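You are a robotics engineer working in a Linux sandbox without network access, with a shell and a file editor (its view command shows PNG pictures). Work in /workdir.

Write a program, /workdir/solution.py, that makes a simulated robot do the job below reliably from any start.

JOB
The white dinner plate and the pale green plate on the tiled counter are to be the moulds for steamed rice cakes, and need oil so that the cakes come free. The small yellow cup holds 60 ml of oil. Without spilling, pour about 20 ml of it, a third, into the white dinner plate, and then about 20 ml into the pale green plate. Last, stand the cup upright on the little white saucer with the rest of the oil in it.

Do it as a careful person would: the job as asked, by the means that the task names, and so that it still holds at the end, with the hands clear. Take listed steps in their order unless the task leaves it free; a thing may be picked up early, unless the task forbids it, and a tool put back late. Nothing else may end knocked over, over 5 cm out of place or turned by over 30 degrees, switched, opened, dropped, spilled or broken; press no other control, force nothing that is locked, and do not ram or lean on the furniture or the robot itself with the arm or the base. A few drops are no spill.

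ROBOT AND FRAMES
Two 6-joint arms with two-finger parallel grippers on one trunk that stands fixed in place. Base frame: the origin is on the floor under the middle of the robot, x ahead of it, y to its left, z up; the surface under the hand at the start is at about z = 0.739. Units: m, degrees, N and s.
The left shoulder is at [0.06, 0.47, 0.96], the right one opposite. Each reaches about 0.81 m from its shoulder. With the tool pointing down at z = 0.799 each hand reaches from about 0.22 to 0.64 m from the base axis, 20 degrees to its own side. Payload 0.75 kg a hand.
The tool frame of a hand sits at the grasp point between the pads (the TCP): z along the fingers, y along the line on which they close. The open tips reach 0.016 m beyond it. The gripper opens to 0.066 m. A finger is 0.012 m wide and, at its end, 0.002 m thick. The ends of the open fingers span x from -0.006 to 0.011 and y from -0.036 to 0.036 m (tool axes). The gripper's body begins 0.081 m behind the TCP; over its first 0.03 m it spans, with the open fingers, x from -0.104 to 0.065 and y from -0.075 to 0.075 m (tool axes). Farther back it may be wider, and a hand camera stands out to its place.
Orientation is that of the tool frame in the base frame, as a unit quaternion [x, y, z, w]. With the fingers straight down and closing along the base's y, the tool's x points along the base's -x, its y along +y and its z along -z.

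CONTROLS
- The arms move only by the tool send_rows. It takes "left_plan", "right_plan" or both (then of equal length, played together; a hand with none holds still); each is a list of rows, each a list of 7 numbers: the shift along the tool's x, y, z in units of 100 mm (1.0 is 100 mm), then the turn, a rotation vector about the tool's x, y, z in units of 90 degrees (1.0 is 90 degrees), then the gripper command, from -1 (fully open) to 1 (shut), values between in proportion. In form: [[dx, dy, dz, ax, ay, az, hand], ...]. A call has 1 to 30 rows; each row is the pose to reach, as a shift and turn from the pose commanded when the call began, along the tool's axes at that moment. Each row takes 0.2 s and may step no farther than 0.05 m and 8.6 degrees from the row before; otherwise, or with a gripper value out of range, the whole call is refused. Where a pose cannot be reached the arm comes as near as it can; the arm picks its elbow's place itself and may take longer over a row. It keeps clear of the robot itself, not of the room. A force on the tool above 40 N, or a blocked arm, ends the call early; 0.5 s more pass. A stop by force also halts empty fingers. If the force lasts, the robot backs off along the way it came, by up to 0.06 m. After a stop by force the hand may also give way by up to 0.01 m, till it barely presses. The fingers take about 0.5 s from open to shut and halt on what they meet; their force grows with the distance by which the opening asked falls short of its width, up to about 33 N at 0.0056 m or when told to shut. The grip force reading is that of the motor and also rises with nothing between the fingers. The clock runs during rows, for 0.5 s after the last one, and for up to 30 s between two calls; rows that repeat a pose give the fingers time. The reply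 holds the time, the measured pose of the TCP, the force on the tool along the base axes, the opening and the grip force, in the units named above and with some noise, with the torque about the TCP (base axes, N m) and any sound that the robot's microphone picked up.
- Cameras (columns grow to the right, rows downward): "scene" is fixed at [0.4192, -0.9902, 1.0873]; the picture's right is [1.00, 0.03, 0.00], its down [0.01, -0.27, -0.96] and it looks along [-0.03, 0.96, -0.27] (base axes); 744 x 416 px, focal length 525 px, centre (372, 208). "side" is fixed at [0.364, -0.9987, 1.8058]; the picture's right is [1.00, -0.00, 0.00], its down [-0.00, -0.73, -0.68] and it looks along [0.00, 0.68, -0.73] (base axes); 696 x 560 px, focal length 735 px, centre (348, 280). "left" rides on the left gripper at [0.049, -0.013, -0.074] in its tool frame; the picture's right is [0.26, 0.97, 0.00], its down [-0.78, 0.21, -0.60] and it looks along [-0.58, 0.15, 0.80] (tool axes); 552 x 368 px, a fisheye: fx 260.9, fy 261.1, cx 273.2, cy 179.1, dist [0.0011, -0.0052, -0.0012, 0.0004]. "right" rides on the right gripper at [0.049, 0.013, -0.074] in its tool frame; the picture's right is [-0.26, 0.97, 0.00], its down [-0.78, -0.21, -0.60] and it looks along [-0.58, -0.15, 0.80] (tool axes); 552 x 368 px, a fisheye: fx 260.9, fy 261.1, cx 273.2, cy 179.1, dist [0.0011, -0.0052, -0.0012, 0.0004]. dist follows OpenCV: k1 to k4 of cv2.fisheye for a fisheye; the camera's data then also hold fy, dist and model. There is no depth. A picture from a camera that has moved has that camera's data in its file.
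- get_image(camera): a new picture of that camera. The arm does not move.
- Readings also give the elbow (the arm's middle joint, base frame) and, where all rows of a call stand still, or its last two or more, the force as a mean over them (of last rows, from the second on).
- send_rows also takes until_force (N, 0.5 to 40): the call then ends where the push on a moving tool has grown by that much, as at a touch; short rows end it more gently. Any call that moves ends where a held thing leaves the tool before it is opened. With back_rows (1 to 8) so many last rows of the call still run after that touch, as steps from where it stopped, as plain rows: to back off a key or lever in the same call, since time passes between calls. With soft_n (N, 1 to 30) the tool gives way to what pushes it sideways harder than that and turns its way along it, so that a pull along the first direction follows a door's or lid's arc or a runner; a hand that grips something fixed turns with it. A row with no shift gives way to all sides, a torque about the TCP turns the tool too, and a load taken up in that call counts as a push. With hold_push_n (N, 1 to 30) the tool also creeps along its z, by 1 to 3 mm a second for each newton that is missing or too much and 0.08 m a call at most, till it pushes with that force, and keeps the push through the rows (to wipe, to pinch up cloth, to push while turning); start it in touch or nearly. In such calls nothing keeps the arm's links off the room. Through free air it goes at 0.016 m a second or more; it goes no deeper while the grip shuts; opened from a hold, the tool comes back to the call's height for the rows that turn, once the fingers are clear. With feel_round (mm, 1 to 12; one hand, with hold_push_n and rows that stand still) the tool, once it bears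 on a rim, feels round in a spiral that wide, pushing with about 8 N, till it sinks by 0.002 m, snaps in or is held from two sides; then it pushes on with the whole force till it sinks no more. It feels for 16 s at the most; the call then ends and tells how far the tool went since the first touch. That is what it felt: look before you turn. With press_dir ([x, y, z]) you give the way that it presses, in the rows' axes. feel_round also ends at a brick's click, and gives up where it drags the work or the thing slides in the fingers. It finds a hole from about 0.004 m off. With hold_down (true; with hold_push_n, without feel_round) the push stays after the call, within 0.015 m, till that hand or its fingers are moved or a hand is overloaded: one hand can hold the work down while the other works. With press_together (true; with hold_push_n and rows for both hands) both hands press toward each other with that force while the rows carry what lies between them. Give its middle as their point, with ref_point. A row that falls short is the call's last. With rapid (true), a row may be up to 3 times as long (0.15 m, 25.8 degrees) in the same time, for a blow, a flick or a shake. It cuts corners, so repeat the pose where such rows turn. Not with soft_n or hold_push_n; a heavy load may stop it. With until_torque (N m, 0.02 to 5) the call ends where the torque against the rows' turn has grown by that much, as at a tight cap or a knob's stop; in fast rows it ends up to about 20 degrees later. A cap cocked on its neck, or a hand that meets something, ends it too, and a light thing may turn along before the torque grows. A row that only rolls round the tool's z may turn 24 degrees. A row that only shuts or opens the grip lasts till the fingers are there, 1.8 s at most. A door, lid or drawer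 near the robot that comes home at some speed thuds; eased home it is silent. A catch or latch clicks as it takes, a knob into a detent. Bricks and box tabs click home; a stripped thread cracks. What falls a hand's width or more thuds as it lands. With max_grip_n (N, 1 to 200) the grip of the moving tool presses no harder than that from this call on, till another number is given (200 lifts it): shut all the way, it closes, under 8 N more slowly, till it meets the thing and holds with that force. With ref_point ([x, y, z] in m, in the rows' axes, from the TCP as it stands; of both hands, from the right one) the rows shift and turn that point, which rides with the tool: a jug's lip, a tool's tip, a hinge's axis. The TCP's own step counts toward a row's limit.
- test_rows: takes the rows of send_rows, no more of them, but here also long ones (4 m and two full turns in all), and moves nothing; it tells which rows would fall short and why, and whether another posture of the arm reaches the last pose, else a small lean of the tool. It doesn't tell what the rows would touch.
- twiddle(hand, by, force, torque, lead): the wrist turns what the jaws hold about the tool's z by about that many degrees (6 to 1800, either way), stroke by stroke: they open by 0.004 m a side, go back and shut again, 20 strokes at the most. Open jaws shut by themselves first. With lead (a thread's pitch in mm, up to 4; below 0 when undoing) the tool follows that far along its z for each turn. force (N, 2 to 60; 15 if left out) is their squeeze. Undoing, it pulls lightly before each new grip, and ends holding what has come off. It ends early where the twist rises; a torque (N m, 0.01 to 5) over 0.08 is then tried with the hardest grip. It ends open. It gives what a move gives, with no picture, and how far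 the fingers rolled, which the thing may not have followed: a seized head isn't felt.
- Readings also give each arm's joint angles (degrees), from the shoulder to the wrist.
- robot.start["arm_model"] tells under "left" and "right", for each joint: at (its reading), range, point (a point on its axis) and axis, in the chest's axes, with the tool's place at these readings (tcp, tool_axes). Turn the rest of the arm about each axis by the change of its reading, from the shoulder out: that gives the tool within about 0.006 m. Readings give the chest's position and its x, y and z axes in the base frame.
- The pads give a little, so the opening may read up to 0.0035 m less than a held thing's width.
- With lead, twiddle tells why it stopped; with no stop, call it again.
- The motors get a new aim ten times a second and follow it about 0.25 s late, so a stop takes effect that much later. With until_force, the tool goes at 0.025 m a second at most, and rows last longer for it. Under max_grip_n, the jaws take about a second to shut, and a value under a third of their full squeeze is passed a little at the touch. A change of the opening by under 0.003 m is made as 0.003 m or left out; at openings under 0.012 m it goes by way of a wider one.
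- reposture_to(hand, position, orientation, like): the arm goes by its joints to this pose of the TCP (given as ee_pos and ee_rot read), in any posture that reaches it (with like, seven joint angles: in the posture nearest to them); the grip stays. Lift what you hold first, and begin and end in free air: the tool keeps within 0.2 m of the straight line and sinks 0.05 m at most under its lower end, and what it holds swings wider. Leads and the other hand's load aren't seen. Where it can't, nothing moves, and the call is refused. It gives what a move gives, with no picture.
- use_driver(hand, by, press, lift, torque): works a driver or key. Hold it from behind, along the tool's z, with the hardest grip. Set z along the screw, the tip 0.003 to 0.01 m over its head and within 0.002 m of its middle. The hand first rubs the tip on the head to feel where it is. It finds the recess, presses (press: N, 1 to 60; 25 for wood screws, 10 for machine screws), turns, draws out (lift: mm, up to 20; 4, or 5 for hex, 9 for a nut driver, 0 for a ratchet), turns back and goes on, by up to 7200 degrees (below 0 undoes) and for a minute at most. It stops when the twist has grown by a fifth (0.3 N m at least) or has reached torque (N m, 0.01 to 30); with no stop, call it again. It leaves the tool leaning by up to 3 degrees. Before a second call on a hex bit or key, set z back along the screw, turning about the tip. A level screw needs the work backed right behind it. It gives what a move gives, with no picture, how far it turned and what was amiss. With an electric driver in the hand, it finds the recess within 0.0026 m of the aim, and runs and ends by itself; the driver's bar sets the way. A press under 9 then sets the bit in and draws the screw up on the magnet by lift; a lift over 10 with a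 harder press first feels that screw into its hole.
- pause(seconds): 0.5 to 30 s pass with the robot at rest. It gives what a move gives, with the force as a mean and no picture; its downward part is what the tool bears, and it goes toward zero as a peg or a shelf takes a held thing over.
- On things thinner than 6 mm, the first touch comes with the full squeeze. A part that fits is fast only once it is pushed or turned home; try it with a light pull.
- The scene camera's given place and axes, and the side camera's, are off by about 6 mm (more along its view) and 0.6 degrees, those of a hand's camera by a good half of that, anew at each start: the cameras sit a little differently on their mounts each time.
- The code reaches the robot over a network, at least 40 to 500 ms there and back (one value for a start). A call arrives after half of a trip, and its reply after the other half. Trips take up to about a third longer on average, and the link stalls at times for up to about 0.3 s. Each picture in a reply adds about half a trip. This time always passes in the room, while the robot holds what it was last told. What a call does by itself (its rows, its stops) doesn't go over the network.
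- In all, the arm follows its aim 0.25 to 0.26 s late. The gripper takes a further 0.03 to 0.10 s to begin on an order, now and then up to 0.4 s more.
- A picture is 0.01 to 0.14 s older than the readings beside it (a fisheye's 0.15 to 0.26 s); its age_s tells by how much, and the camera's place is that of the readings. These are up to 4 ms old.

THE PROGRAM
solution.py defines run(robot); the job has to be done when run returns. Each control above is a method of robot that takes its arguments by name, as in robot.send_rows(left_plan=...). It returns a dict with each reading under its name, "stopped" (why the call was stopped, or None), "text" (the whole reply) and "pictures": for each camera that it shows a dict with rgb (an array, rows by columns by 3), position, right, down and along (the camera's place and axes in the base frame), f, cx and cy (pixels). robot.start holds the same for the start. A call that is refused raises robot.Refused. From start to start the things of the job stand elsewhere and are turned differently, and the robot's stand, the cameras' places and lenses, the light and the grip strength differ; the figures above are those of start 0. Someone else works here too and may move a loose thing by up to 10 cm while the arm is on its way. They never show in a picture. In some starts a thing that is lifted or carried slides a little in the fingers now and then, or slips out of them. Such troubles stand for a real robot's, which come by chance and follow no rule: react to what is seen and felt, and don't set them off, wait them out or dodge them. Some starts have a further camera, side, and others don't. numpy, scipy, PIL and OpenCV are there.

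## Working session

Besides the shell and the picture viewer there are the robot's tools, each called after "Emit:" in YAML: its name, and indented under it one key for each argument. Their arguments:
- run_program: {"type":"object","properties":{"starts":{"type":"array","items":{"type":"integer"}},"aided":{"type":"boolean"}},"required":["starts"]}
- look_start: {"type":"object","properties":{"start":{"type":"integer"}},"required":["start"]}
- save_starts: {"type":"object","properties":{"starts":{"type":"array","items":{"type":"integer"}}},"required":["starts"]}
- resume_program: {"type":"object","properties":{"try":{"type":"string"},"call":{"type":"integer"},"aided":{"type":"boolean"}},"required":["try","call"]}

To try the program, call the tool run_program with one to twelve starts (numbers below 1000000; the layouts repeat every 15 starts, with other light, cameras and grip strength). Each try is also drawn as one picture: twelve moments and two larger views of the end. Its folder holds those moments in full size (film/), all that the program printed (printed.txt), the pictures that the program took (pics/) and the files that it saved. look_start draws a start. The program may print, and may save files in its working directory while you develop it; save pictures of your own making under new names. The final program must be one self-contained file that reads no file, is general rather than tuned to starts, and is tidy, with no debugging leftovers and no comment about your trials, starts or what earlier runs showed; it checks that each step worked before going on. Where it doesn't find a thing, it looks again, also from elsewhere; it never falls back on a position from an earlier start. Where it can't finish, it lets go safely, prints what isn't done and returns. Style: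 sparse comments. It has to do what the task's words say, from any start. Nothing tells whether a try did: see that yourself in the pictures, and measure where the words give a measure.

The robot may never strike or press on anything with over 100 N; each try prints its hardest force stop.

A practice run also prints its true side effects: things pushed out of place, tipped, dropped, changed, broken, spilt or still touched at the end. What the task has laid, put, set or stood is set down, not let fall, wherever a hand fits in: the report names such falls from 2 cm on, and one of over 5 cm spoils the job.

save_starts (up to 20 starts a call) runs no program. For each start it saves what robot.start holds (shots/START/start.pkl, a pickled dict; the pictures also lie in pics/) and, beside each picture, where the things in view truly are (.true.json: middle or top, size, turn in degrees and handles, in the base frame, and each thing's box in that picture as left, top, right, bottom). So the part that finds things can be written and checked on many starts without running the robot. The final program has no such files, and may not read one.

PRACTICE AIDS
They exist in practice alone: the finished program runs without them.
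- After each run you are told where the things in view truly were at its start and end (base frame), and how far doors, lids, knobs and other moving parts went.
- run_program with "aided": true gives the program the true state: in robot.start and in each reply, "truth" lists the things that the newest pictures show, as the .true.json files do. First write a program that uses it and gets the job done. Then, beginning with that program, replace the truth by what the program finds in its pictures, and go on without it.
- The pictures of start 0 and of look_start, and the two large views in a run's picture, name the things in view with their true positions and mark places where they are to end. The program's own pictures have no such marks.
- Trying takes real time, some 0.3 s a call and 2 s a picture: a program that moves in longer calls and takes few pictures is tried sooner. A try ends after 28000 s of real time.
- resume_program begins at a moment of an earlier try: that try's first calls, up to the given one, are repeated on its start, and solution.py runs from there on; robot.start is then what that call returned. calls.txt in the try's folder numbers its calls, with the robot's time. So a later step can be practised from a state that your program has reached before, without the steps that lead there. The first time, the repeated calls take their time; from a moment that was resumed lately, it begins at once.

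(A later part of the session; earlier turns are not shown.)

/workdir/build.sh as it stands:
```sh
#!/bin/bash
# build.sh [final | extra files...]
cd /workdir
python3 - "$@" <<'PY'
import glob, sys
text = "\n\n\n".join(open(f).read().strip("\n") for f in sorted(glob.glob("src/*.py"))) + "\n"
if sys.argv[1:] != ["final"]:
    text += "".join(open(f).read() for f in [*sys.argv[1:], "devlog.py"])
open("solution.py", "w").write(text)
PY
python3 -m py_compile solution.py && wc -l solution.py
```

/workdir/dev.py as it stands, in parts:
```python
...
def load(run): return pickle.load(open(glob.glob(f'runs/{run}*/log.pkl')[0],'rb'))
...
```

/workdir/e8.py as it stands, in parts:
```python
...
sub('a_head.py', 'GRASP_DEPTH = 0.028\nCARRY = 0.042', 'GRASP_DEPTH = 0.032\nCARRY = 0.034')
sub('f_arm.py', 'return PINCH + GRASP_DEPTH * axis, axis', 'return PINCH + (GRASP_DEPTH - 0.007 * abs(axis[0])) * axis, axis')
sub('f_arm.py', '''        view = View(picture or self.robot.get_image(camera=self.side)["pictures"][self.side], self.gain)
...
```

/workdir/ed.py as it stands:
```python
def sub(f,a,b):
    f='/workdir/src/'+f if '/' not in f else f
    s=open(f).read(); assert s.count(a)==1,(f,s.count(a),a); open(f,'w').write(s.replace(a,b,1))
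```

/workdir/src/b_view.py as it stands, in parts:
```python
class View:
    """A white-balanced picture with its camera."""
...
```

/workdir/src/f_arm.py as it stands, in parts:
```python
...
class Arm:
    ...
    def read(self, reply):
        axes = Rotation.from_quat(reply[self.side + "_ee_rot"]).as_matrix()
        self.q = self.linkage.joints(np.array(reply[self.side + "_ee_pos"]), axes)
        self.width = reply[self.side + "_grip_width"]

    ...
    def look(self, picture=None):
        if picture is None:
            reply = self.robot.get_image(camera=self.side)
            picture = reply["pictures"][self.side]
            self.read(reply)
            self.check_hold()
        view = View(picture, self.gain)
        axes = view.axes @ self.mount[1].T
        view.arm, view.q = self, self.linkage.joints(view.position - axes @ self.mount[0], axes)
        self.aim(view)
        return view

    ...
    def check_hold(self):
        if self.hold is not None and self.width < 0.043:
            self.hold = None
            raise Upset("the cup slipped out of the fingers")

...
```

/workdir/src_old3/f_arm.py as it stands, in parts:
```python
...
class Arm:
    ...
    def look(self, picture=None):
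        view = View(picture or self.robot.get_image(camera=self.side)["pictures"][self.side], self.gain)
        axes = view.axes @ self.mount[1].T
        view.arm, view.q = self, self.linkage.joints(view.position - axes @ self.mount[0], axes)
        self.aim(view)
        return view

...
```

```bash
cd /workdir && ls runs | tail -14; python3 - <<'E'
import pickle,glob
f=sorted(glob.glob('runs/021_*/log.pkl'))[0]
L=pickle.load(open(f,'rb'))
c=[x for x in L if x['kind']=='call' and x['name']=='get_image'][0]
print(c['reply'].keys())
E
python3 - <<'E'
import sys; sys.path.insert(0,'/workdir')
from ed import sub
sub('f_arm.py','''        if picture is None:
            reply = self.robot.get_image(camera=self.side)
            picture = reply["pictures"][self.side]
            self.read(reply)
            self.check_hold()
        view = View(picture, self.gain)
''','''        view = View(picture or self.robot.get_image(camera=self.side)["pictures"][self.side], self.gain)
''')
E
./build.sh; cat src/g_chart.py src/d_cup.py
```

```text
020_start63
020_start67
021_start15
021_start18
021_start19
021_start23
021_start25
021_start26
021_start31
021_start44
021_start61
021_start62
021_start63
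021_start67
dict_keys(['stopped', 'taken', 'truth'])
1449 solution.py


ARM_SPREAD = np.array([1.2 * DEG, 1.2 * DEG, 1.5 * DEG, 2.5 * DEG, 2.5 * DEG, 2.5 * DEG, 0.0025, 0.002, 0.003,
                       0.35 * DEG, 0.35 * DEG, 0.35 * DEG])
ARM_DRIFT = np.array([0.05, 0.08, 0.08, 0.15, 0.15, 0.15, 0, 0, 0, 0, 0, 0]) * DEG
THINGS = [*DISHES, "cup"]


class Chart:
    """A Kalman filter over the errors of both arms and the places of the things."""

    def __init__(self):
        self.state = np.zeros(24 + 2 * len(THINGS))
        self.cover = np.diag(np.concatenate([ARM_SPREAD, ARM_SPREAD, np.ones(2 * len(THINGS))]) ** 2)
        self.slots = {"left": np.arange(12), "right": np.arange(12, 24)}
        self.slots.update({name: 24 + 2 * number + np.arange(2) for number, name in enumerate(THINGS)})
        self.heights = {name: COUNTER + height for name, (_, height) in DISHES.items()}
        self.heights["cup"] = COUNTER + CUP_HEIGHT
        self.known = set()

    def errors(self, side):
        return self.state[self.slots[side][0]:][:12]

    def place(self, name):
        return np.append(self.state[self.slots[name]], self.heights[name])

    def put(self, name, place):
        slot = self.slots[name]
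        self.state[slot] = place[:2]
        self.cover[slot] = self.cover[:, slot] = 0
        self.cover[slot, slot] = 0.1 ** 2
        self.known.add(name)

    def drift(self, side):
        self.cover[self.slots[side], self.slots[side]] += ARM_DRIFT ** 2

    def slope(self, view, point):
        """How a point seen in this view moves with the state."""
        _, axes, places, hinges = view.arm.linkage.chain(view.q + view.arm.errors[:6])
        slope = np.zeros((3, len(self.state)))
        slope[:, self.slots[view.arm.side]] = np.vstack(
            [np.cross(hinges, point - places), axes.T, np.cross(axes.T, point - view.position)]).T
        return slope

    def update(self, view, slope, error, noise, gate=3.5):
        spread = np.linalg.inv(slope @ self.cover @ slope.T + noise)
        if error @ spread @ error > gate ** 2:
            return False
        gain = self.cover @ slope.T @ spread
        self.state -= gain @ error
        self.cover -= gain @ slope @ self.cover
        view.arm.aim(view)
        return True

    def enter_point(self, view, name, point, cover):
        """Take in a thing seen at point, with that covariance. Gives the point as then corrected."""
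        ray = point - view.position
        local = ray @ view.axes
        noise = cover + np.eye(3) * (0.002 ** 2 + 0.006 ** 2 * (ray @ ray)) + 0.01 ** 2 * np.outer(ray, ray)
        slope = self.slope(view, point)
        slope[[0, 1], self.slots[name]] = -1
        if abs(point[2] - self.heights[name]) > 0.005 + 3 * np.sqrt((slope @ self.cover @ slope.T + noise)[2, 2]):
            return None
        if name not in self.known or not self.update(view, slope, point - self.place(name), noise):
            self.put(name, point)
            self.update(view, slope, point - self.place(name), noise)
        return view.position + view.axes @ local

    def enter_up(self, view, up, doubt):
        slope = self.slope(view, view.position + up) - self.slope(view, view.position)
        return self.update(view, slope[:2], up[:2], np.eye(2) * doubt ** 2)

    def enter_fingertips(self, view):
        """Correct the camera's mount by the open fingertips; tells whether both were seen."""
        tips = [view.tool[0] + view.tool[1] @ (FINGERTIP * (1, sign, 1)) for sign in (-1, 1)]
        seen = [find_fingertip(view, tip, view.tool[1] @ (1, -sign, 1)) for tip, sign in zip(tips, (-1, 1))]
        if any(point is None for point in seen):
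            return False
        across = [swing(UP, unit(tip - view.position)).T[:2] for tip in tips]
        slope = np.vstack([rows @ self.slope(view, tip) for rows, tip in zip(across, tips)])
        slope[:, self.slots[view.arm.side][:6]] = 0
        error = np.concatenate([rows @ (point - tip) for rows, point, tip in zip(across, seen, tips)])
        return self.update(view, slope, error, np.eye(4) * 0.0005 ** 2)


def find_fingertip(view, tip, way):
    """The dark corner near tip that points that way."""
    ray = unit(tip - view.position)
    way = unit(way - (way @ ray) * ray)
    span = np.arange(-0.009, 0.009, 0.0002)
    points = tip + span[:, None, None] * way + span[None, :, None] * np.cross(ray, way)
    labels = ndimage.label(view.sample(view.grey, view.project(points)) < 0.42 * view.white)[0]
    rows, columns = np.nonzero(labels == np.argmax(np.bincount(labels[0], minlength=2)[1:]) + 1)
    if len(rows) < 100 or rows.max() > len(span) - 6:
        return None
    end, wedge = rows >= rows.max() - 2, rows == rows.max() - 8
    if np.ptp(columns[end]) > 11 or not 10 < wedge.sum() < 26:
        return None
    return points[rows[end], columns[end]].mean(0)


def counter_front(views):
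    """The x at which the bare counter most often ends toward the robot."""
    votes = np.linspace(0, 1, 43)
    for view in views:
        points, uv = view.plan((0.34, 0), (0.12, 0.25), 0.004, COUNTER)
        red, green, blue = np.moveaxis(view.sample(view.logs, uv), -1, 0)
        bare = (view.sample(view.grey, uv) > 0.5 * view.white) & (np.hypot(green - red, green - blue) < 0.07)
        inland = ndimage.minimum_filter1d(bare, 9, 0, origin=-4)
        ends = inland & (np.cumsum(inland, 0) == 1) & np.roll(view.inside(uv), 2, 0)
        votes = votes + ends[2:45].sum(1)
    return points[2 + ndimage.gaussian_filter1d(np.float32(votes), 2.5).argmax(), 0, 0]

def yellow_places(view):
    """Rough places of the cup's rim, from the yellow patches over the counter that are about its size."""
    labels = ndimage.label(cv2.morphologyEx(np.uint8(view.yellow > 0.6), cv2.MORPH_CLOSE, np.ones((3, 3))))[0]
    points, uv = view.plan((0.5, 0.0), (0.26, 0.55), 0.003, COUNTER + 0.6 * CUP_HEIGHT)
    shown = view.sample(np.float32(labels), np.round(uv)) * view.inside(uv)
    found = []
    for label in np.unique(shown)[1:]:
        place = points[shown == label].mean(0)
        size = np.sum(labels == label) * (np.linalg.norm(place - view.position) / view.focal[0] / 0.055) ** 2
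        if 0.2 < size < 2.5:
            found.append((size, place + 0.4 * CUP_HEIGHT * UP))
    return [place for _, place in sorted(found, key=lambda item: -item[0])]


def cup_layers(view):
    """Brightness and yellowness, both free of the exposure."""
    return view.logs @ np.float32([[1 / 3, 1 / 3, 1 / 3], [0.75, 0.75, -1.5]]).T


def cup_outline(view, pose):
    """Points on the rim's outer and inner edge, the foot and the two sides, and their outward directions."""
    middle, axis = pose
    eye = np.cross(np.cross(axis, view.position - middle), axis)
    share = min(RIM[0, 0] / np.linalg.norm(eye), 1)
    sides = np.repeat(share * unit(eye) + np.outer((1, -1), np.cross(axis, unit(eye))) * np.sqrt(1 - share ** 2), 12, 0)
    depths = np.tile(np.linspace(0.003, 0.046, 12), 2)[:, None]
    parts = [silhouette(view, pose, RIM, 60, 1), silhouette(view, pose, RIM, 60, -1),
             silhouette(view, (middle - CUP_HEIGHT * axis, axis), FOOT, 60),
             (middle - depths * axis + (RIM[0, 0] - TAPER * (depths + RIM[0, 1])) * sides, sides)]
    return tuple(map(np.concatenate, zip(*parts)))


def edge_kinds(view, pose):
    """What each point of the outline is: the rim against the room, the body, the near lip, or a faint edge."""
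    nearness = ring(pose, 60) @ (view.position - pose[0])
    near = nearness > RIM[0, 0]
    return np.concatenate([np.where(near, "faint", "rim"), np.where(nearness > 0.1 * nearness.max(), "lip", "faint"),
                           np.where(near, "body", "hidden"), np.full(24, "body" if near.any() else "hidden")])


def fit_cup(view, pose):
    """Fit the cup's outline from a near guess; gives its middle, its axis and how well they fit."""
    kinds, layers = edge_kinds(view, pose), cup_layers(view)
    rim, lip, body = ((kinds == kind)[:, None] for kind in ("rim", "lip", "body"))
    inner = (np.arange(len(kinds)) // 60 == 1)[:, None]
    pixels = 0.001 * view.focal[0] / np.linalg.norm(pose[0] - view.position)
    spread = np.array([0.01, 0.01, 0.01, 3 * DEG, 3 * DEG])

    def fit(change, used, windows):
        def edge_strength(uv, along):
            profile = sum(view.sample(layers, uv + along[:, None] * s) for s in (-1, 0, 1)) / 3
            light, yellow = np.moveaxis(-ndimage.gaussian_filter1d(profile, 2, 1, order=1, mode="nearest") * 4, -1, 0)
            strength = np.hypot(np.where(inner, np.maximum(light, 0), light),
                                np.maximum(yellow, 0) * np.where(rim | lip | body, 1, 0.3)) ** 0.7
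            within, beyond = (ndimage.shift(profile[..., 1], (0, by), order=0, mode="nearest") for by in (7, -9))
            strength *= np.where(rim | body, np.clip((0.95 - beyond) / 0.35, 0, 1), 1)
            strength *= np.where(rim, np.clip((within - beyond) / 0.3, 0, 1), 1)
            return strength, np.all(view.inside(uv), 1) & used

        return fit_outline(view, pose, lambda p: cup_outline(view, p), edge_strength, windows, spread, 0.06, change)

    clear = (rim | lip | body)[:, 0]
    rough = fit(np.zeros(5), clear, (2 + 2 * pixels, 2 + pixels, 2 + 0.5 * pixels, 2))[0]
    change, cover, seen, error, height = fit(rough, kinds != "hidden", (2, 1.5, 1.25))
    middle, axis = posed(pose, change)
    good = error < 0.6 + 0.15 * pixels
    return {"middle": middle, "axis": axis, "cover": cover, "seen": np.mean(seen[clear]),
            "fits": np.sum(good & clear) / max(np.sum(seen & clear), 1),
            "score": np.sum(np.sqrt(height) * np.exp(-(error / (0.5 + 0.1 * pixels)) ** 2))}


def is_cup(cup):
    return cup is not None and cup["seen"] > 0.6 and cup["fits"] > 0.5


def track_cup(view, poses, reach):
    """Find the cup within reach of one of these poses."""
    distance = np.linalg.norm(poses[0][0] - view.position)
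    step = max(reach / 8, 0.0012)
    blur = max(0.55 * step * view.focal[0] / distance, 1.0)
    light, yellow = np.moveaxis(cup_layers(view), -1, 0)
    layers = cv2.GaussianBlur(np.dstack([np.clip(yellow, 0, 1), 0.5 * yellow + light]), (0, 0), blur)
    span = np.arange(-reach, reach + 1e-6, step)
    shifts = np.stack(np.meshgrid(span[::2], span, span, indexing="ij"), -1)
    shifts = shifts[..., ::-1] @ swing(UP, unit(poses[0][0] - view.position)).T
    guesses = []
    for pose in poses:
        kinds = edge_kinds(view, pose)
        used = np.flatnonzero(np.isin(kinds, ("rim", "lip", "body")))[::2]
        points, outward = (part[used] for part in cup_outline(view, pose))
        moved, gap = points + shifts.reshape(-1, 1, 3), outward * blur * distance / view.focal[0]
        inner, outer = view.project(moved - gap), view.project(moved + gap)
        fall = np.tanh((view.sample(layers, inner) - view.sample(layers, outer)) / 0.4)
        score = np.sum(np.where(kinds[used] == "lip", fall[..., 1], fall[..., 0]) * view.inside(outer), 1)
        score = score.reshape(shifts.shape[:3])
        guesses += [(score[spot], (pose[0] + shifts[spot], pose[1])) for spot in peaks(score, 3, 3)]
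    found = [fit_cup(view, pose) for _, pose in sorted(guesses, key=lambda guess: -guess[0])[:3]]
    return max(found, key=lambda cup: cup["score"], default=None)


def oil_depth(view, pose):
    """Fit a nearly level plane to the oil's edge on the far wall; gives its depth under the rim, or None."""
    middle, axis = pose
    far = unit(np.cross(np.cross(axis, middle - view.position), axis))
    side = np.cross(axis, far)
    angles = np.arange(-100, 100.1, 2) * DEG
    outward = np.cos(angles)[:, None] * far + np.sin(angles)[:, None] * side
    step = 0.0002
    depths = np.arange(0.0015, 0.047, step)
    wall = middle + outward[:, None] * (RIM[2, 0] - TAPER * depths[:, None]) - depths[:, None] * axis
    ray = view.position - wall
    passing = wall + ray * ((depths - 0.0008) / (ray @ axis))[..., None] - middle
    visible = np.linalg.norm(np.cross(passing, axis), axis=-1) < RIM[2, 0] - np.minimum(0.001, 0.1 * depths)
    visible &= -np.sum(unit(ray) * outward[:, None], -1) > 0.2
    # The oil's edge is less yellow and less red than the wall, also where a film of oil clings to it.
    layers = view.sample(view.logs @ np.float32([[0.45, 0.45, -0.9], [2.5, -1.0, 0.0]]).T, view.project(wall))
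    fall = -ndimage.gaussian_filter(layers, (1, 2.5, 0), (0, 1, 0), mode="nearest")
    fall = np.linalg.norm(np.maximum(fall, 0), axis=-1)
    fall = np.sqrt(np.clip(fall / 0.04, 0, 1.5)) * visible * (fall == ndimage.maximum_filter1d(fall, 7, 1))
    yellow = layers[..., 0] / max(np.percentile(layers[:, 4, 0], 75), 0.1)
    above = np.mean(np.cumsum(yellow, 1), 0) / np.arange(1, len(depths) + 1)
    below = ndimage.shift(yellow, (0, -6), order=0, mode="nearest")
    fall *= np.clip(5 * above - 2, 0, 1) * np.clip(4 - 5 * below, 0, 1)

    basis = np.column_stack([np.ones_like(angles), np.cos(angles), np.sin(angles)])
    level = np.array([0.0, far[2], side[2]]) * RIM[2, 0]
    slants = level[1:] + np.stack(np.meshgrid(*[np.arange(-0.003, 0.0031, 0.0004)] * 2), -1).reshape(-1, 2)
    rows = np.arange(len(depths))[:, None, None] + np.int32(np.round(slants @ basis[:, 1:].T / step))
    ridges = np.pad(ndimage.gaussian_filter1d(fall, 1.5, 1), ((0, 0), (1, 1)))
    votes = ridges[np.arange(len(angles)), np.clip(rows + 1, 0, len(depths) + 1)].sum(-1)
    row, slant = np.unravel_index(votes.argmax(), votes.shape)
    plane = np.array([depths[row], *slants[slant]])
    prior = np.diag([0.0, 20.0, 3.0])
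    for window in (0.0006, 0.0005, 0.0004):
        near = fall * np.exp(-0.5 * ((depths - (basis @ plane)[:, None]) / window) ** 2)
        weight, edge = np.minimum(near.max(1), 1) ** 2, depths[near.argmax(1)]
        if weight.sum() < 15:
            return None
        plane = np.linalg.solve(basis.T @ (basis * weight[:, None]) + prior, basis.T @ (weight * edge) + prior @ level)
    return plane[0]


def handle_votes(view, cup):
    """For each 3 degrees of bearing, how well a handle on that side agrees with the picture."""
    pose = cup["middle"], cup["axis"]
    outward = ring(pose, 120)
    free = (1 - cup_mask(view, pose)) * ((view.grey > 0.3 * view.white) | (view.yellow > 0.3))
    uv = view.project(pose[0] + outward[:, None] * HANDLE[:, :1] + HANDLE[:, 1:] * pose[1])
    votes = np.sum((view.sample(view.yellow, uv) - 0.4) * view.sample(free, uv) * view.inside(uv), 1)
    return ndimage.gaussian_filter1d(votes, 1.5, mode="wrap"), outward
```

Emit:
run_program:
  starts: [2,3,5,6,8,9,10,12,13,15,61,67]
  aided: true

```text
start 2: the program ran to its end; ended at 224 s after 125 calls; force stops 0; side effects: none; picture: runs/022_start2/film.png
truly, at the start (base frame, m): small cup middle [0.353, 0.077, 0.767], turned 161.0 degrees; dinner plate middle [0.409, -0.139, 0.749], turned -173.0 degrees; cake plate middle [0.393, 0.28, 0.75], turned -117.0 degrees; dipping saucer middle [0.613, 0.052, 0.75], turned 10.0 degrees; steel dipper middle [0.752, -0.038, 1.262], turned 0.0 degrees; dish rag middle [0.692, -0.221, 0.763], its own corners [[0.717, -0.133, 0.742], [0.711, -0.269, 0.742], [0.732, -0.281, 0.844], [0.581, -0.15, 0.743]], 43% lying open
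truly, at the end (base frame, m): small cup middle [0.616, 0.038, 0.775], turned -81.0 degrees; dinner plate middle [0.409, -0.139, 0.749], turned -173.0 degrees; cake plate middle [0.393, 0.28, 0.75], turned -117.0 degrees; dipping saucer middle [0.614, 0.048, 0.75], turned 9.0 degrees; bag of garlic middle [0.689, 0.422, 1.16], turned -90.0 degrees; kitchen tap spout middle [0.686, -0.51, 0.976], turned to 0.0 degrees (shut -45.0, open 25.0); plastic colander middle [0.666, 0.32, 0.774], turned -90.0 degrees; rice bowl middle [0.562, 0.575, 0.765], turned -60.0 degrees; kitchen tap lever middle [0.679, -0.477, 0.788], turned to 0.0 degrees (shut 0.0, open 50.0); round serving tray middle [0.77, -0.427, 0.99], turned -90.0 degrees; seasoning tub middle [0.62, 0.545, 1.331], turned -90.0 degrees; hand towel middle [0.766, 0.235, 1.158], its own corners [[0.751, 0.3, 1.059], [0.764, 0.168, 1.107], [0.775, 0.178, 1.069], [0.785, 0.296, 1.107]], 17% lying open; dish rag middle [0.692, -0.221, 0.763], its own corners [[0.717, -0.133, 0.742], [0.711, -0.269, 0.742], [0.732, -0.281, 0.844], [0.581, -0.15, 0.743]], 43% lying open
truly, parts that move: kitchen tap spout turns from -45 (shut) to 25 (open) degrees: 0 at the start, 0 to 0 on the way, 0 at the end; kitchen tap lever turns from 0 (shut) to 50 (open) degrees: 0 at the start, 0 to 0 on the way, 0 at the end
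poured {'dinner plate': 19.3, 'green plate': 19.0} left 20.6 t 223.6 real 1132 []

start 3: the program ran to its end; ended at 189 s after 104 calls; force stops 0; side effects: none; picture: runs/022_start3/film.png
truly, at the start (base frame, m): small cup middle [0.398, 0.016, 0.767], turned -11.0 degrees; dinner plate middle [0.448, -0.342, 0.749], turned 66.0 degrees; cake plate middle [0.451, 0.213, 0.75], turned 9.0 degrees; dipping saucer middle [0.621, -0.14, 0.75], turned -78.0 degrees; bag of garlic middle [0.689, 0.272, 1.16], turned -90.0 degrees; plastic colander middle [0.666, 0.17, 0.774], turned -90.0 degrees; steel dipper middle [0.752, -0.188, 1.262], turned 0.0 degrees; hand towel middle [0.766, 0.085, 1.158], its own corners [[0.751, 0.149, 1.059], [0.764, 0.017, 1.107], [0.775, 0.028, 1.069], [0.785, 0.145, 1.107]], 17% lying open
truly, at the end (base frame, m): small cup middle [0.63, -0.142, 0.776], turned -20.0 degrees; dinner plate middle [0.448, -0.342, 0.749], turned 66.0 degrees; cake plate middle [0.451, 0.213, 0.75], turned 9.0 degrees; dipping saucer middle [0.622, -0.141, 0.75], turned -77.0 degrees; rice bowl middle [0.562, 0.425, 0.765], turned -60.0 degrees; bag of garlic middle [0.689, 0.272, 1.16], turned -90.0 degrees; infrared hob dial middle [0.41, 0.649, 0.769], turned to 0.0 degrees (shut 0.0, open 180.0); glass pot lid middle [0.695, 0.478, 0.843], turned -90.0 degrees; dish rag middle [0.692, -0.372, 0.763], its own corners [[0.717, -0.283, 0.742], [0.711, -0.419, 0.742], [0.731, -0.432, 0.844], [0.581, -0.3, 0.743]], 43% lying open; small steel pot middle [0.695, 0.478, 0.78], turned -55.0 degrees; plastic colander middle [0.666, 0.17, 0.774], turned -90.0 degrees; hand towel middle [0.762, -0.281, 1.187], its own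 corners [[0.739, -0.235, 1.139], [0.756, -0.346, 1.051], [0.766, -0.278, 1.367], [0.781, -0.236, 1.13]], 19% lying open; kitchen tap spout middle [0.686, -0.66, 0.976], turned to 0.0 degrees (shut -45.0, open 25.0); steel dipper middle [0.752, -0.188, 1.262], turned 0.0 degrees
truly, parts that move: kitchen tap spout turns from -45 (shut) to 25 (open) degrees: 0 at the start, 0 to 0 on the way, 0 at the end; infrared hob dial turns from 0 (shut) to 180 (open) degrees: 0 at the start, 0 to 0 on the way, 0 at the end; kitchen tap lever turns from 0 (shut) to 50 (open) degrees: 0 at the start, 0 to 0 on the way, 0 at the end
poured {'dinner plate': 19.7, 'green plate': 18.3} left 21.5 t 188.6 real 887 []

start 5: the program ran to its end; ended at 305 s after 177 calls; force stops 0; side effects: none; picture: runs/022_start5/film.png
truly, at the start (base frame, m): small cup middle [0.365, 0.067, 0.767], turned 130.0 degrees; dinner plate middle [0.399, -0.181, 0.749], turned -173.0 degrees; cake plate middle [0.403, 0.278, 0.75], turned -52.0 degrees; dipping saucer middle [0.522, 0.066, 0.75], turned -73.0 degrees
truly, at the end (base frame, m): small cup middle [0.533, 0.067, 0.775], turned 13.0 degrees; dinner plate middle [0.399, -0.181, 0.749], turned -173.0 degrees; cake plate middle [0.403, 0.278, 0.75], turned -52.0 degrees; dipping saucer middle [0.524, 0.066, 0.75], turned -74.0 degrees; bag of garlic middle [0.689, 0.422, 1.16], turned -90.0 degrees; kitchen tap spout middle [0.686, -0.51, 0.976], turned to 0.0 degrees (shut -45.0, open 25.0); plastic colander middle [0.666, 0.32, 0.774], turned -90.0 degrees; rice bowl middle [0.562, 0.575, 0.765], turned -60.0 degrees; kitchen tap lever middle [0.679, -0.477, 0.788], turned to 0.0 degrees (shut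 0.0, open 50.0); round serving tray middle [0.77, -0.427, 0.99], turned -90.0 degrees; hand towel middle [0.766, 0.235, 1.158], its own corners [[0.751, 0.299, 1.059], [0.764, 0.167, 1.107], [0.775, 0.178, 1.069], [0.785, 0.295, 1.107]], 17% lying open; dish rag middle [0.692, -0.222, 0.763], its own corners [[0.717, -0.133, 0.742], [0.711, -0.269, 0.742], [0.732, -0.282, 0.844], [0.581, -0.15, 0.743]], 43% lying open
truly, parts that move: kitchen tap spout turns from -45 (shut) to 25 (open) degrees: 0 at the start, 0 to 0 on the way, 0 at the end; kitchen tap lever turns from 0 (shut) to 50 (open) degrees: 0 at the start, 0 to 0 on the way, 0 at the end
poured {'dinner plate': 19.6, 'green plate': 19.1} left 20.2 t 304.9 real 1402 ["SEARCH ['dinner plate']"]

start 6: the program ran to its end; ended at 312 s after 164 calls; force stops 0; side effects: rack plate was pushed out of place; picture: runs/022_start6/film.png
truly, at the start (base frame, m): small cup middle [0.534, 0.099, 0.767], turned 161.0 degrees; dinner plate middle [0.488, -0.203, 0.749], turned 131.0 degrees; cake plate middle [0.41, 0.287, 0.75], turned 84.0 degrees; dipping saucer middle [0.666, 0.119, 0.75], turned 168.0 degrees; bag of garlic middle [0.739, 0.422, 1.16], turned -90.0 degrees
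truly, at the end (base frame, m): small cup middle [0.677, 0.123, 0.775], turned 35.0 degrees; dinner plate middle [0.522, -0.322, 0.749], turned 114.0 degrees; cake plate middle [0.41, 0.287, 0.75], turned 84.0 degrees; dipping saucer middle [0.668, 0.119, 0.75], turned 167.0 degrees; bag of garlic middle [0.739, 0.422, 1.16], turned -90.0 degrees; kitchen tap spout middle [0.736, -0.51, 0.976], turned to 0.0 degrees (shut -45.0, open 25.0); rice bowl middle [0.612, 0.575, 0.765], turned -60.0 degrees; plastic colander middle [0.716, 0.32, 0.774], turned -90.0 degrees; kitchen tap lever middle [0.729, -0.477, 0.788], turned to 0.0 degrees (shut 0.0, open 50.0); round serving tray middle [0.82, -0.427, 0.99], turned -90.0 degrees
truly, parts that move: kitchen tap spout turns from -45 (shut) to 25 (open) degrees: 0 at the start, 0 to 0 on the way, 0 at the end; kitchen tap lever turns from 0 (shut) to 50 (open) degrees: 0 at the start, 0 to 0 on the way, 0 at the end; infrared hob dial turns from 0 (shut) to 180 (open) degrees: 0 at the start, 0 to 0 on the way, 0 at the end
poured {'dinner plate': 20.2, 'green plate': 18.4} left 21.6 t 311.9 real 1466 ["SEARCH ['dinner plate']", "SEARCH ['green plate']"]

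start 8: the program ran to its end; ended at 215 s after 110 calls; force stops 0; side effects: none; picture: runs/022_start8/film.png
truly, at the start (base frame, m): small cup middle [0.409, -0.042, 0.767], turned 118.0 degrees; dinner plate middle [0.423, -0.271, 0.749], turned 59.0 degrees; cake plate middle [0.367, 0.127, 0.75], turned 82.0 degrees; dipping saucer middle [0.58, -0.016, 0.75], turned -153.0 degrees; plastic colander middle [0.666, 0.27, 0.774], turned -90.0 degrees; dish rag middle [0.692, -0.272, 0.763], its own corners [[0.717, -0.183, 0.742], [0.711, -0.319, 0.742], [0.731, -0.332, 0.844], [0.581, -0.2, 0.743]], 43% lying open
truly, at the end (base frame, m): small cup middle [0.592, -0.018, 0.775], turned -18.0 degrees; dinner plate middle [0.423, -0.271, 0.749], turned 59.0 degrees; cake plate middle [0.367, 0.127, 0.75], turned 82.0 degrees; dipping saucer middle [0.583, -0.015, 0.75], turned -152.0 degrees; bag of garlic middle [0.689, 0.372, 1.16], turned -90.0 degrees; rice bowl middle [0.562, 0.525, 0.765], turned -60.0 degrees; kitchen tap spout middle [0.686, -0.56, 0.976], turned to 0.0 degrees (shut -45.0, open 25.0); plastic colander middle [0.666, 0.27, 0.774], turned -90.0 degrees; seasoning tub middle [0.62, 0.495, 1.331], turned -90.0 degrees; kitchen tap lever middle [0.679, -0.527, 0.788], turned to 0.0 degrees (shut 0.0, open 50.0); round serving tray middle [0.77, -0.477, 0.99], turned -90.0 degrees; dish rag middle [0.692, -0.272, 0.763], its own corners [[0.717, -0.183, 0.742], [0.711, -0.319, 0.742], [0.731, -0.332, 0.844], [0.581, -0.2, 0.743]], 43% lying open; glass pot lid middle [0.695, 0.578, 0.843], turned -90.0 degrees; hand towel middle [0.766, 0.185, 1.158], its own corners [[0.751, 0.249, 1.059], [0.764, 0.117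, 1.107], [0.775, 0.128, 1.069], [0.785, 0.245, 1.107]], 17% lying open; tub lid middle [0.62, 0.495, 1.371], turned -90.0 degrees
truly, parts that move: kitchen tap spout turns from -45 (shut) to 25 (open) degrees: 0 at the start, 0 to 0 on the way, 0 at the end; kitchen tap lever turns from 0 (shut) to 50 (open) degrees: 0 at the start, 0 to 0 on the way, 0 at the end
poured {'dinner plate': 20.1, 'green plate': 20.0} left 19.5 t 214.5 real 1080 []

start 9: the program ran to its end; ended at 245 s after 127 calls; force stops 0; side effects: none; picture: runs/022_start9/film.png
truly, at the start (base frame, m): small cup middle [0.399, 0.073, 0.767], turned 34.0 degrees; dinner plate middle [0.44, -0.159, 0.749], turned 37.0 degrees; cake plate middle [0.368, 0.36, 0.75], turned -82.0 degrees; dipping saucer middle [0.588, 0.137, 0.75], turned 83.0 degrees; bag of garlic middle [0.689, 0.422, 1.16], turned -90.0 degrees; plastic colander middle [0.666, 0.32, 0.774], turned -90.0 degrees; steel dipper middle [0.752, -0.038, 1.262], turned 0.0 degrees; hand towel middle [0.766, 0.235, 1.158], its own corners [[0.751, 0.299, 1.059], [0.764, 0.167, 1.107], [0.775, 0.178, 1.069], [0.785, 0.295, 1.107]], 17% lying open
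truly, at the end (base frame, m): small cup middle [0.594, 0.123, 0.777], turned -79.0 degrees; dinner plate middle [0.44, -0.159, 0.749], turned 37.0 degrees; cake plate middle [0.368, 0.36, 0.75], turned -82.0 degrees; dipping saucer middle [0.589, 0.132, 0.75], turned 87.0 degrees; bag of garlic middle [0.689, 0.422, 1.16], turned -90.0 degrees; kitchen tap spout middle [0.686, -0.51, 0.976], turned to 0.0 degrees (shut -45.0, open 25.0); plastic colander middle [0.666, 0.32, 0.774], turned -90.0 degrees; rice bowl middle [0.562, 0.575, 0.765], turned -60.0 degrees; kitchen tap lever middle [0.679, -0.477, 0.788], turned to 0.0 degrees (shut 0.0, open 50.0); round serving tray middle [0.77, -0.427, 0.99], turned -90.0 degrees; dish rag middle [0.692, -0.222, 0.763], its own corners [[0.717, -0.133, 0.742], [0.711, -0.269, 0.742], [0.732, -0.282, 0.844], [0.581, -0.15, 0.743]], 43% lying open; hand towel middle [0.766, 0.235, 1.158], its own corners [[0.751, 0.299, 1.059], [0.764, 0.167, 1.107], [0.775, 0.178, 1.069], [0.785, 0.295, 1.107]], 17% lying open
truly, parts that move: kitchen tap spout turns from -45 (shut) to 25 (open) degrees: 0 at the start, 0 to 0 on the way, 0 at the end; kitchen tap lever turns from 0 (shut) to 50 (open) degrees: 0 at the start, 0 to 0 on the way, 0 at the end
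poured {'dinner plate': 20.4, 'green plate': 20.3} left 19.7 t 245.0 real 1241 ["SEARCH ['green plate']"]

start 10: the program ran to its end; ended at 200 s after 104 calls; force stops 0; side effects: none; picture: runs/022_start10/film.png
truly, at the start (base frame, m): small cup middle [0.418, 0.035, 0.767], turned -17.0 degrees; dinner plate middle [0.407, -0.204, 0.749], turned -26.0 degrees; cake plate middle [0.418, 0.261, 0.75], turned 167.0 degrees; dipping saucer middle [0.587, 0.091, 0.75], turned 84.0 degrees; bag of garlic middle [0.689, 0.422, 1.16], turned -90.0 degrees; hand towel middle [0.766, 0.235, 1.158], its own corners [[0.751, 0.3, 1.059], [0.764, 0.168, 1.107], [0.775, 0.178, 1.069], [0.785, 0.296, 1.107]], 17% lying open; plastic colander middle [0.666, 0.32, 0.774], turned -90.0 degrees; dish rag middle [0.692, -0.221, 0.763], its own corners [[0.717, -0.133, 0.742], [0.711, -0.269, 0.742], [0.732, -0.281, 0.844], [0.581, -0.15, 0.743]], 43% lying open
truly, at the end (base frame, m): small cup middle [0.589, 0.08, 0.775], turned -92.0 degrees; dinner plate middle [0.407, -0.204, 0.749], turned -26.0 degrees; cake plate middle [0.418, 0.261, 0.75], turned 167.0 degrees; dipping saucer middle [0.589, 0.089, 0.75], turned 86.0 degrees; bag of garlic middle [0.689, 0.422, 1.16], turned -90.0 degrees; kitchen tap spout middle [0.686, -0.51, 0.976], turned to 0.0 degrees (shut -45.0, open 25.0); plastic colander middle [0.666, 0.32, 0.774], turned -90.0 degrees; rice bowl middle [0.562, 0.575, 0.765], turned -60.0 degrees; kitchen tap lever middle [0.679, -0.477, 0.788], turned to 0.0 degrees (shut 0.0, open 50.0); round serving tray middle [0.77, -0.427, 0.99], turned -90.0 degrees; hand towel middle [0.766, 0.235, 1.158], its own corners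 [[0.751, 0.3, 1.059], [0.764, 0.168, 1.107], [0.775, 0.178, 1.069], [0.785, 0.296, 1.107]], 17% lying open; dish rag middle [0.692, -0.221, 0.763], its own corners [[0.717, -0.133, 0.742], [0.711, -0.269, 0.742], [0.732, -0.281, 0.844], [0.581, -0.15, 0.743]], 43% lying open
truly, parts that move: kitchen tap spout turns from -45 (shut) to 25 (open) degrees: 0 at the start, 0 to 0 on the way, 0 at the end; kitchen tap lever turns from 0 (shut) to 50 (open) degrees: 0 at the start, 0 to 0 on the way, 0 at the end; infrared hob dial turns from 0 (shut) to 180 (open) degrees: 0 at the start, 0 to 0 on the way, 0 at the end
poured {'dinner plate': 19.4, 'green plate': 19.2} left 20.8 t 199.9 real 968 ["SEARCH ['saucer']"]

start 12: the program ran to its end; ended at 242 s after 117 calls; force stops 0; side effects: spilled 4 ml or g; something was spilt; picture: runs/022_start12/film.png
truly, at the start (base frame, m): small cup middle [0.4, 0.028, 0.767], turned -143.0 degrees; dinner plate middle [0.416, -0.242, 0.749], turned 159.0 degrees; cake plate middle [0.381, 0.209, 0.75], turned -4.0 degrees; dipping saucer middle [0.573, -0.042, 0.75], turned -2.0 degrees; bag of garlic middle [0.689, 0.372, 1.16], turned -90.0 degrees; plastic colander middle [0.666, 0.27, 0.774], turned -90.0 degrees; hand towel middle [0.766, 0.185, 1.158], its own corners [[0.751, 0.249, 1.059], [0.764, 0.117, 1.107], [0.775, 0.128, 1.069], [0.785, 0.245, 1.107]], 17% lying open; steel dipper middle [0.752, -0.088, 1.262], turned 0.0 degrees
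truly, at the end (base frame, m): small cup middle [0.582, -0.038, 0.776], turned -10.0 degrees; dinner plate middle [0.416, -0.242, 0.749], turned 159.0 degrees; cake plate middle [0.381, 0.209, 0.75], turned -4.0 degrees; dipping saucer middle [0.571, -0.041, 0.75], turned -2.0 degrees; bag of garlic middle [0.689, 0.372, 1.16], turned -90.0 degrees; rice bowl middle [0.562, 0.525, 0.765], turned -60.0 degrees; kitchen tap spout middle [0.686, -0.56, 0.976], turned to 0.0 degrees (shut -45.0, open 25.0); plastic colander middle [0.666, 0.27, 0.774], turned -90.0 degrees; kitchen tap lever middle [0.679, -0.527, 0.788], turned to 0.0 degrees (shut 0.0, open 50.0); dish rag middle [0.692, -0.272, 0.763], its own corners [[0.717, -0.183, 0.742], [0.711, -0.319, 0.742], [0.731, -0.332, 0.844], [0.581, -0.2, 0.743]], 43% lying open; round serving tray middle [0.77, -0.477, 0.99], turned -90.0 degrees; glass pot lid middle [0.695, 0.578, 0.843], turned -90.0 degrees
truly, parts that move: kitchen tap spout turns from -45 (shut) to 25 (open) degrees: 0 at the start, 0 to 0 on the way, 0 at the end; kitchen tap lever turns from 0 (shut) to 50 (open) degrees: 0 at the start, 0 to 0 on the way, 0 at the end
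poured {'dinner plate': 17.6, 'green plate': 18.6} left 18.9 t 241.6 real 1236 ["!! send_rows {'stopped': 'stopped in row 6 (right hand): the held thing left th", "EXC follow Upset('the cup slipped out of the fingers')"]

start 13: the program ran to its end; ended at 173 s after 100 calls; force stops 0; side effects: none; picture: runs/022_start13/film.png
truly, at the start (base frame, m): small cup middle [0.428, -0.005, 0.767], turned -25.0 degrees; dinner plate middle [0.46, -0.185, 0.749], turned 93.0 degrees; cake plate middle [0.395, 0.187, 0.75], turned 86.0 degrees; dipping saucer middle [0.581, 0.078, 0.75], turned -17.0 degrees; plastic colander middle [0.666, 0.27, 0.774], turned -90.0 degrees; bag of garlic middle [0.689, 0.372, 1.16], turned -90.0 degrees; rice bowl middle [0.562, 0.525, 0.765], turned -60.0 degrees; steel dipper middle [0.752, -0.088, 1.262], turned 0.0 degrees; hand towel middle [0.766, 0.185, 1.158], its own corners [[0.751, 0.249, 1.059], [0.764, 0.117, 1.107], [0.775, 0.128, 1.069], [0.785, 0.245, 1.107]], 17% lying open
truly, at the end (base frame, m): small cup middle [0.594, 0.077, 0.776], turned 14.0 degrees; dinner plate middle [0.46, -0.185, 0.749], turned 93.0 degrees; cake plate middle [0.395, 0.187, 0.75], turned 86.0 degrees; dipping saucer middle [0.586, 0.076, 0.75], turned -21.0 degrees; bag of garlic middle [0.689, 0.372, 1.16], turned -90.0 degrees; rice bowl middle [0.562, 0.525, 0.765], turned -60.0 degrees; kitchen tap spout middle [0.686, -0.56, 0.976], turned to 0.0 degrees (shut -45.0, open 25.0); plastic colander middle [0.666, 0.27, 0.774], turned -90.0 degrees; round serving tray middle [0.77, -0.477, 0.99], turned -90.0 degrees; kitchen tap lever middle [0.679, -0.527, 0.788], turned to 0.0 degrees (shut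 0.0, open 50.0); dish rag middle [0.692, -0.272, 0.763], its own corners [[0.717, -0.183, 0.742], [0.711, -0.319, 0.742], [0.731, -0.332, 0.844], [0.581, -0.2, 0.743]], 43% lying open; glass pot lid middle [0.695, 0.578, 0.843], turned -90.0 degrees
truly, parts that move: kitchen tap spout turns from -45 (shut) to 25 (open) degrees: 0 at the start, 0 to 0 on the way, 0 at the end; kitchen tap lever turns from 0 (shut) to 50 (open) degrees: 0 at the start, 0 to 0 on the way, 0 at the end
poured {'dinner plate': 20.0, 'green plate': 18.5} left 21.2 t 173.0 real 924 []

start 15: the program ran to its end; ended at 233 s after 99 calls; force stops 0; side effects: none; picture: runs/022_start15/film.png
truly, at the start (base frame, m): small cup middle [0.337, -0.14, 0.767], turned 101.0 degrees; dinner plate middle [0.422, -0.357, 0.749], turned 127.0 degrees; cake plate middle [0.422, 0.204, 0.75], turned -81.0 degrees; dipping saucer middle [0.608, -0.127, 0.75], turned -36.0 degrees; plastic colander middle [0.666, 0.17, 0.774], turned -90.0 degrees; steel dipper middle [0.752, -0.188, 1.262], turned 0.0 degrees; bag of garlic middle [0.689, 0.272, 1.16], turned -90.0 degrees; hand towel middle [0.762, -0.281, 1.187], its own corners [[0.739, -0.235, 1.139], [0.756, -0.346, 1.051], [0.766, -0.278, 1.367], [0.781, -0.236, 1.13]], 19% lying open
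truly, at the end (base frame, m): small cup middle [0.618, -0.13, 0.776], turned -24.0 degrees; dinner plate middle [0.422, -0.357, 0.749], turned 127.0 degrees; cake plate middle [0.422, 0.204, 0.75], turned -81.0 degrees; dipping saucer middle [0.61, -0.128, 0.75], turned -34.0 degrees; rice bowl middle [0.562, 0.425, 0.765], turned -60.0 degrees; bag of garlic middle [0.689, 0.272, 1.16], turned -90.0 degrees; infrared hob dial middle [0.41, 0.649, 0.769], turned to 0.0 degrees (shut 0.0, open 180.0); seasoning tub middle [0.62, 0.395, 1.331], turned -90.0 degrees; glass pot lid middle [0.695, 0.478, 0.843], turned -90.0 degrees; dish rag middle [0.692, -0.372, 0.763], its own corners [[0.717, -0.283, 0.742], [0.711, -0.419, 0.742], [0.731, -0.432, 0.844], [0.581, -0.3, 0.743]], 43% lying open; small steel pot middle [0.695, 0.478, 0.78], turned -55.0 degrees; plastic colander middle [0.666, 0.17, 0.774], turned -90.0 degrees; kitchen tap spout middle [0.686, -0.66, 0.976], turned to 0.0 degrees (shut -45.0, open 25.0); hand towel middle [0.762, -0.281, 1.187], its own corners [[0.739, -0.235, 1.139], [0.756, -0.346, 1.051], [0.766, -0.278, 1.367], [0.781, -0.236, 1.13]], 19% lying open; steel dipper middle [0.752, -0.188, 1.262], turned 0.0 degrees
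truly, parts that move: kitchen tap spout turns from -45 (shut) to 25 (open) degrees: 0 at the start, 0 to 0 on the way, 0 at the end; infrared hob dial turns from 0 (shut) to 180 (open) degrees: 0 at the start, 0 to 0 on the way, 0 at the end; kitchen tap lever turns from 0 (shut) to 50 (open) degrees: 0 at the start, 0 to 0 on the way, 0 at the end
poured {'dinner plate': 20.6, 'green plate': 18.6} left 20.4 t 232.3 real 1096 []

start 61: the program ran to its end; ended at 97 s after 47 calls; force stops 0; side effects: yellow cup tipped; spilled 58 ml or g; something was spilt; picture: runs/022_start61/film.png
truly, at the start (base frame, m): small cup middle [0.367, -0.011, 0.767], turned 139.0 degrees; dinner plate middle [0.442, -0.218, 0.749], turned 14.0 degrees; cake plate middle [0.423, 0.245, 0.75], turned -64.0 degrees; dipping saucer middle [0.507, 0.002, 0.75], turned -48.0 degrees; dish rag middle [0.692, -0.272, 0.763], its own corners [[0.717, -0.183, 0.742], [0.711, -0.319, 0.742], [0.731, -0.332, 0.844], [0.581, -0.2, 0.743]], 43% lying open; steel dipper middle [0.752, -0.088, 1.262], turned 0.0 degrees; plastic colander middle [0.666, 0.27, 0.774], turned -90.0 degrees; hand towel middle [0.762, -0.181, 1.187], its own corners [[0.739, -0.135, 1.139], [0.756, -0.246, 1.051], [0.766, -0.178, 1.367], [0.782, -0.136, 1.13]], 19% lying open; bag of garlic middle [0.689, 0.372, 1.16], turned -90.0 degrees
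truly, at the end (base frame, m): small cup middle [0.363, 0.002, 0.757], turned 175.0 degrees; dinner plate middle [0.442, -0.218, 0.749], turned 14.0 degrees; cake plate middle [0.423, 0.245, 0.75], turned -64.0 degrees; dipping saucer middle [0.507, 0.002, 0.75], turned -48.0 degrees; bag of garlic middle [0.689, 0.372, 1.16], turned -90.0 degrees; rice bowl middle [0.562, 0.525, 0.765], turned -60.0 degrees; kitchen tap spout middle [0.686, -0.56, 0.976], turned to 0.0 degrees (shut -45.0, open 25.0); plastic colander middle [0.666, 0.27, 0.774], turned -90.0 degrees; seasoning tub middle [0.62, 0.495, 1.331], turned -90.0 degrees; dish rag middle [0.692, -0.272, 0.763], its own corners [[0.717, -0.183, 0.742], [0.711, -0.319, 0.742], [0.731, -0.332, 0.844], [0.581, -0.2, 0.743]], 43% lying open; kitchen tap lever middle [0.679, -0.527, 0.788], turned to 0.0 degrees (shut 0.0, open 50.0); round serving tray middle [0.77, -0.477, 0.99], turned -90.0 degrees; glass pot lid middle [0.695, 0.578, 0.843], turned -90.0 degrees; hand towel middle [0.766, 0.185, 1.158], its own corners [[0.751, 0.249, 1.059], [0.764, 0.117, 1.107], [0.775, 0.128, 1.069], [0.785, 0.245, 1.107]], 17% lying open; small steel pot middle [0.695, 0.578, 0.78], turned -55.0 degrees; tub lid middle [0.62, 0.495, 1.371], turned -90.0 degrees
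truly, parts that move: kitchen tap spout turns from -45 (shut) to 25 (open) degrees: 0 at the start, 0 to 0 on the way, 0 at the end; kitchen tap lever turns from 0 (shut) to 50 (open) degrees: 0 at the start, 0 to 0 on the way, 0 at the end
Not done: oil in the dinner plate, oil in the green plate, the cup on the saucer. Reason: the cup is not to be seen standing upright.
poured {'dinner plate': 0.0, 'green plate': 0.0} left 58.8 t 96.3 real 509 ["EXC come_over Upset('the cup slid in the fingers')", "!! send_rows {'stopped': 'stopped in row 6 (right hand): the held thing left th", "EXC follow Upset('the cup slipped out of the fingers')", "SEARCH ['cup']", "SEARCH ['cup']"]

start 67: the program ran to its end; ended at 256 s after 127 calls; force stops 0; side effects: none; picture: runs/022_start67/film.png
truly, at the start (base frame, m): small cup middle [0.418, -0.025, 0.767], turned 64.0 degrees; dinner plate middle [0.436, -0.226, 0.749], turned 153.0 degrees; cake plate middle [0.435, 0.277, 0.75], turned -160.0 degrees; dipping saucer middle [0.538, 0.0, 0.75], turned -36.0 degrees; plastic colander middle [0.666, 0.27, 0.774], turned -90.0 degrees; bag of garlic middle [0.689, 0.372, 1.16], turned -90.0 degrees; dish rag middle [0.692, -0.272, 0.763], its own corners [[0.717, -0.183, 0.742], [0.711, -0.319, 0.742], [0.731, -0.332, 0.844], [0.581, -0.2, 0.743]], 43% lying open; steel dipper middle [0.752, -0.088, 1.262], turned 0.0 degrees; hand towel middle [0.766, 0.185, 1.158], its own corners [[0.751, 0.249, 1.059], [0.764, 0.117, 1.107], [0.775, 0.128, 1.069], [0.785, 0.245, 1.107]], 17% lying open; hand towel middle [0.762, -0.181, 1.187], its own corners [[0.739, -0.135, 1.139], [0.756, -0.246, 1.051], [0.766, -0.178, 1.367], [0.782, -0.136, 1.13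]], 19% lying open
truly, at the end (base frame, m): small cup middle [0.537, 0.013, 0.775], turned 95.0 degrees; dinner plate middle [0.436, -0.226, 0.749], turned 153.0 degrees; cake plate middle [0.435, 0.277, 0.75], turned -160.0 degrees; dipping saucer middle [0.539, 0.003, 0.75], turned -39.0 degrees; bag of garlic middle [0.689, 0.372, 1.16], turned -90.0 degrees; rice bowl middle [0.562, 0.525, 0.765], turned -60.0 degrees; kitchen tap spout middle [0.686, -0.56, 0.976], turned to 0.0 degrees (shut -45.0, open 25.0); plastic colander middle [0.666, 0.27, 0.774], turned -90.0 degrees; seasoning tub middle [0.62, 0.495, 1.331], turned -90.0 degrees; kitchen tap lever middle [0.679, -0.527, 0.788], turned to 0.0 degrees (shut 0.0, open 50.0); round serving tray middle [0.77, -0.477, 0.99], turned -90.0 degrees; dish rag middle [0.692, -0.272, 0.763], its own corners [[0.717, -0.183, 0.742], [0.711, -0.319, 0.742], [0.731, -0.332, 0.844], [0.581, -0.2, 0.743]], 43% lying open; glass pot lid middle [0.695, 0.578, 0.843], turned -90.0 degrees
truly, parts that move: kitchen tap lever turns from 0 (shut) to 50 (open) degrees: 0 at the start, 0 to 0 on the way, 0 at the end; kitchen tap spout turns from -45 (shut) to 25 (open) degrees: 0 at the start, 0 to 0 on the way, 0 at the end
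poured {'dinner plate': 19.8, 'green plate': 18.7} left 21.8 t 256.0 real 1249 []
```

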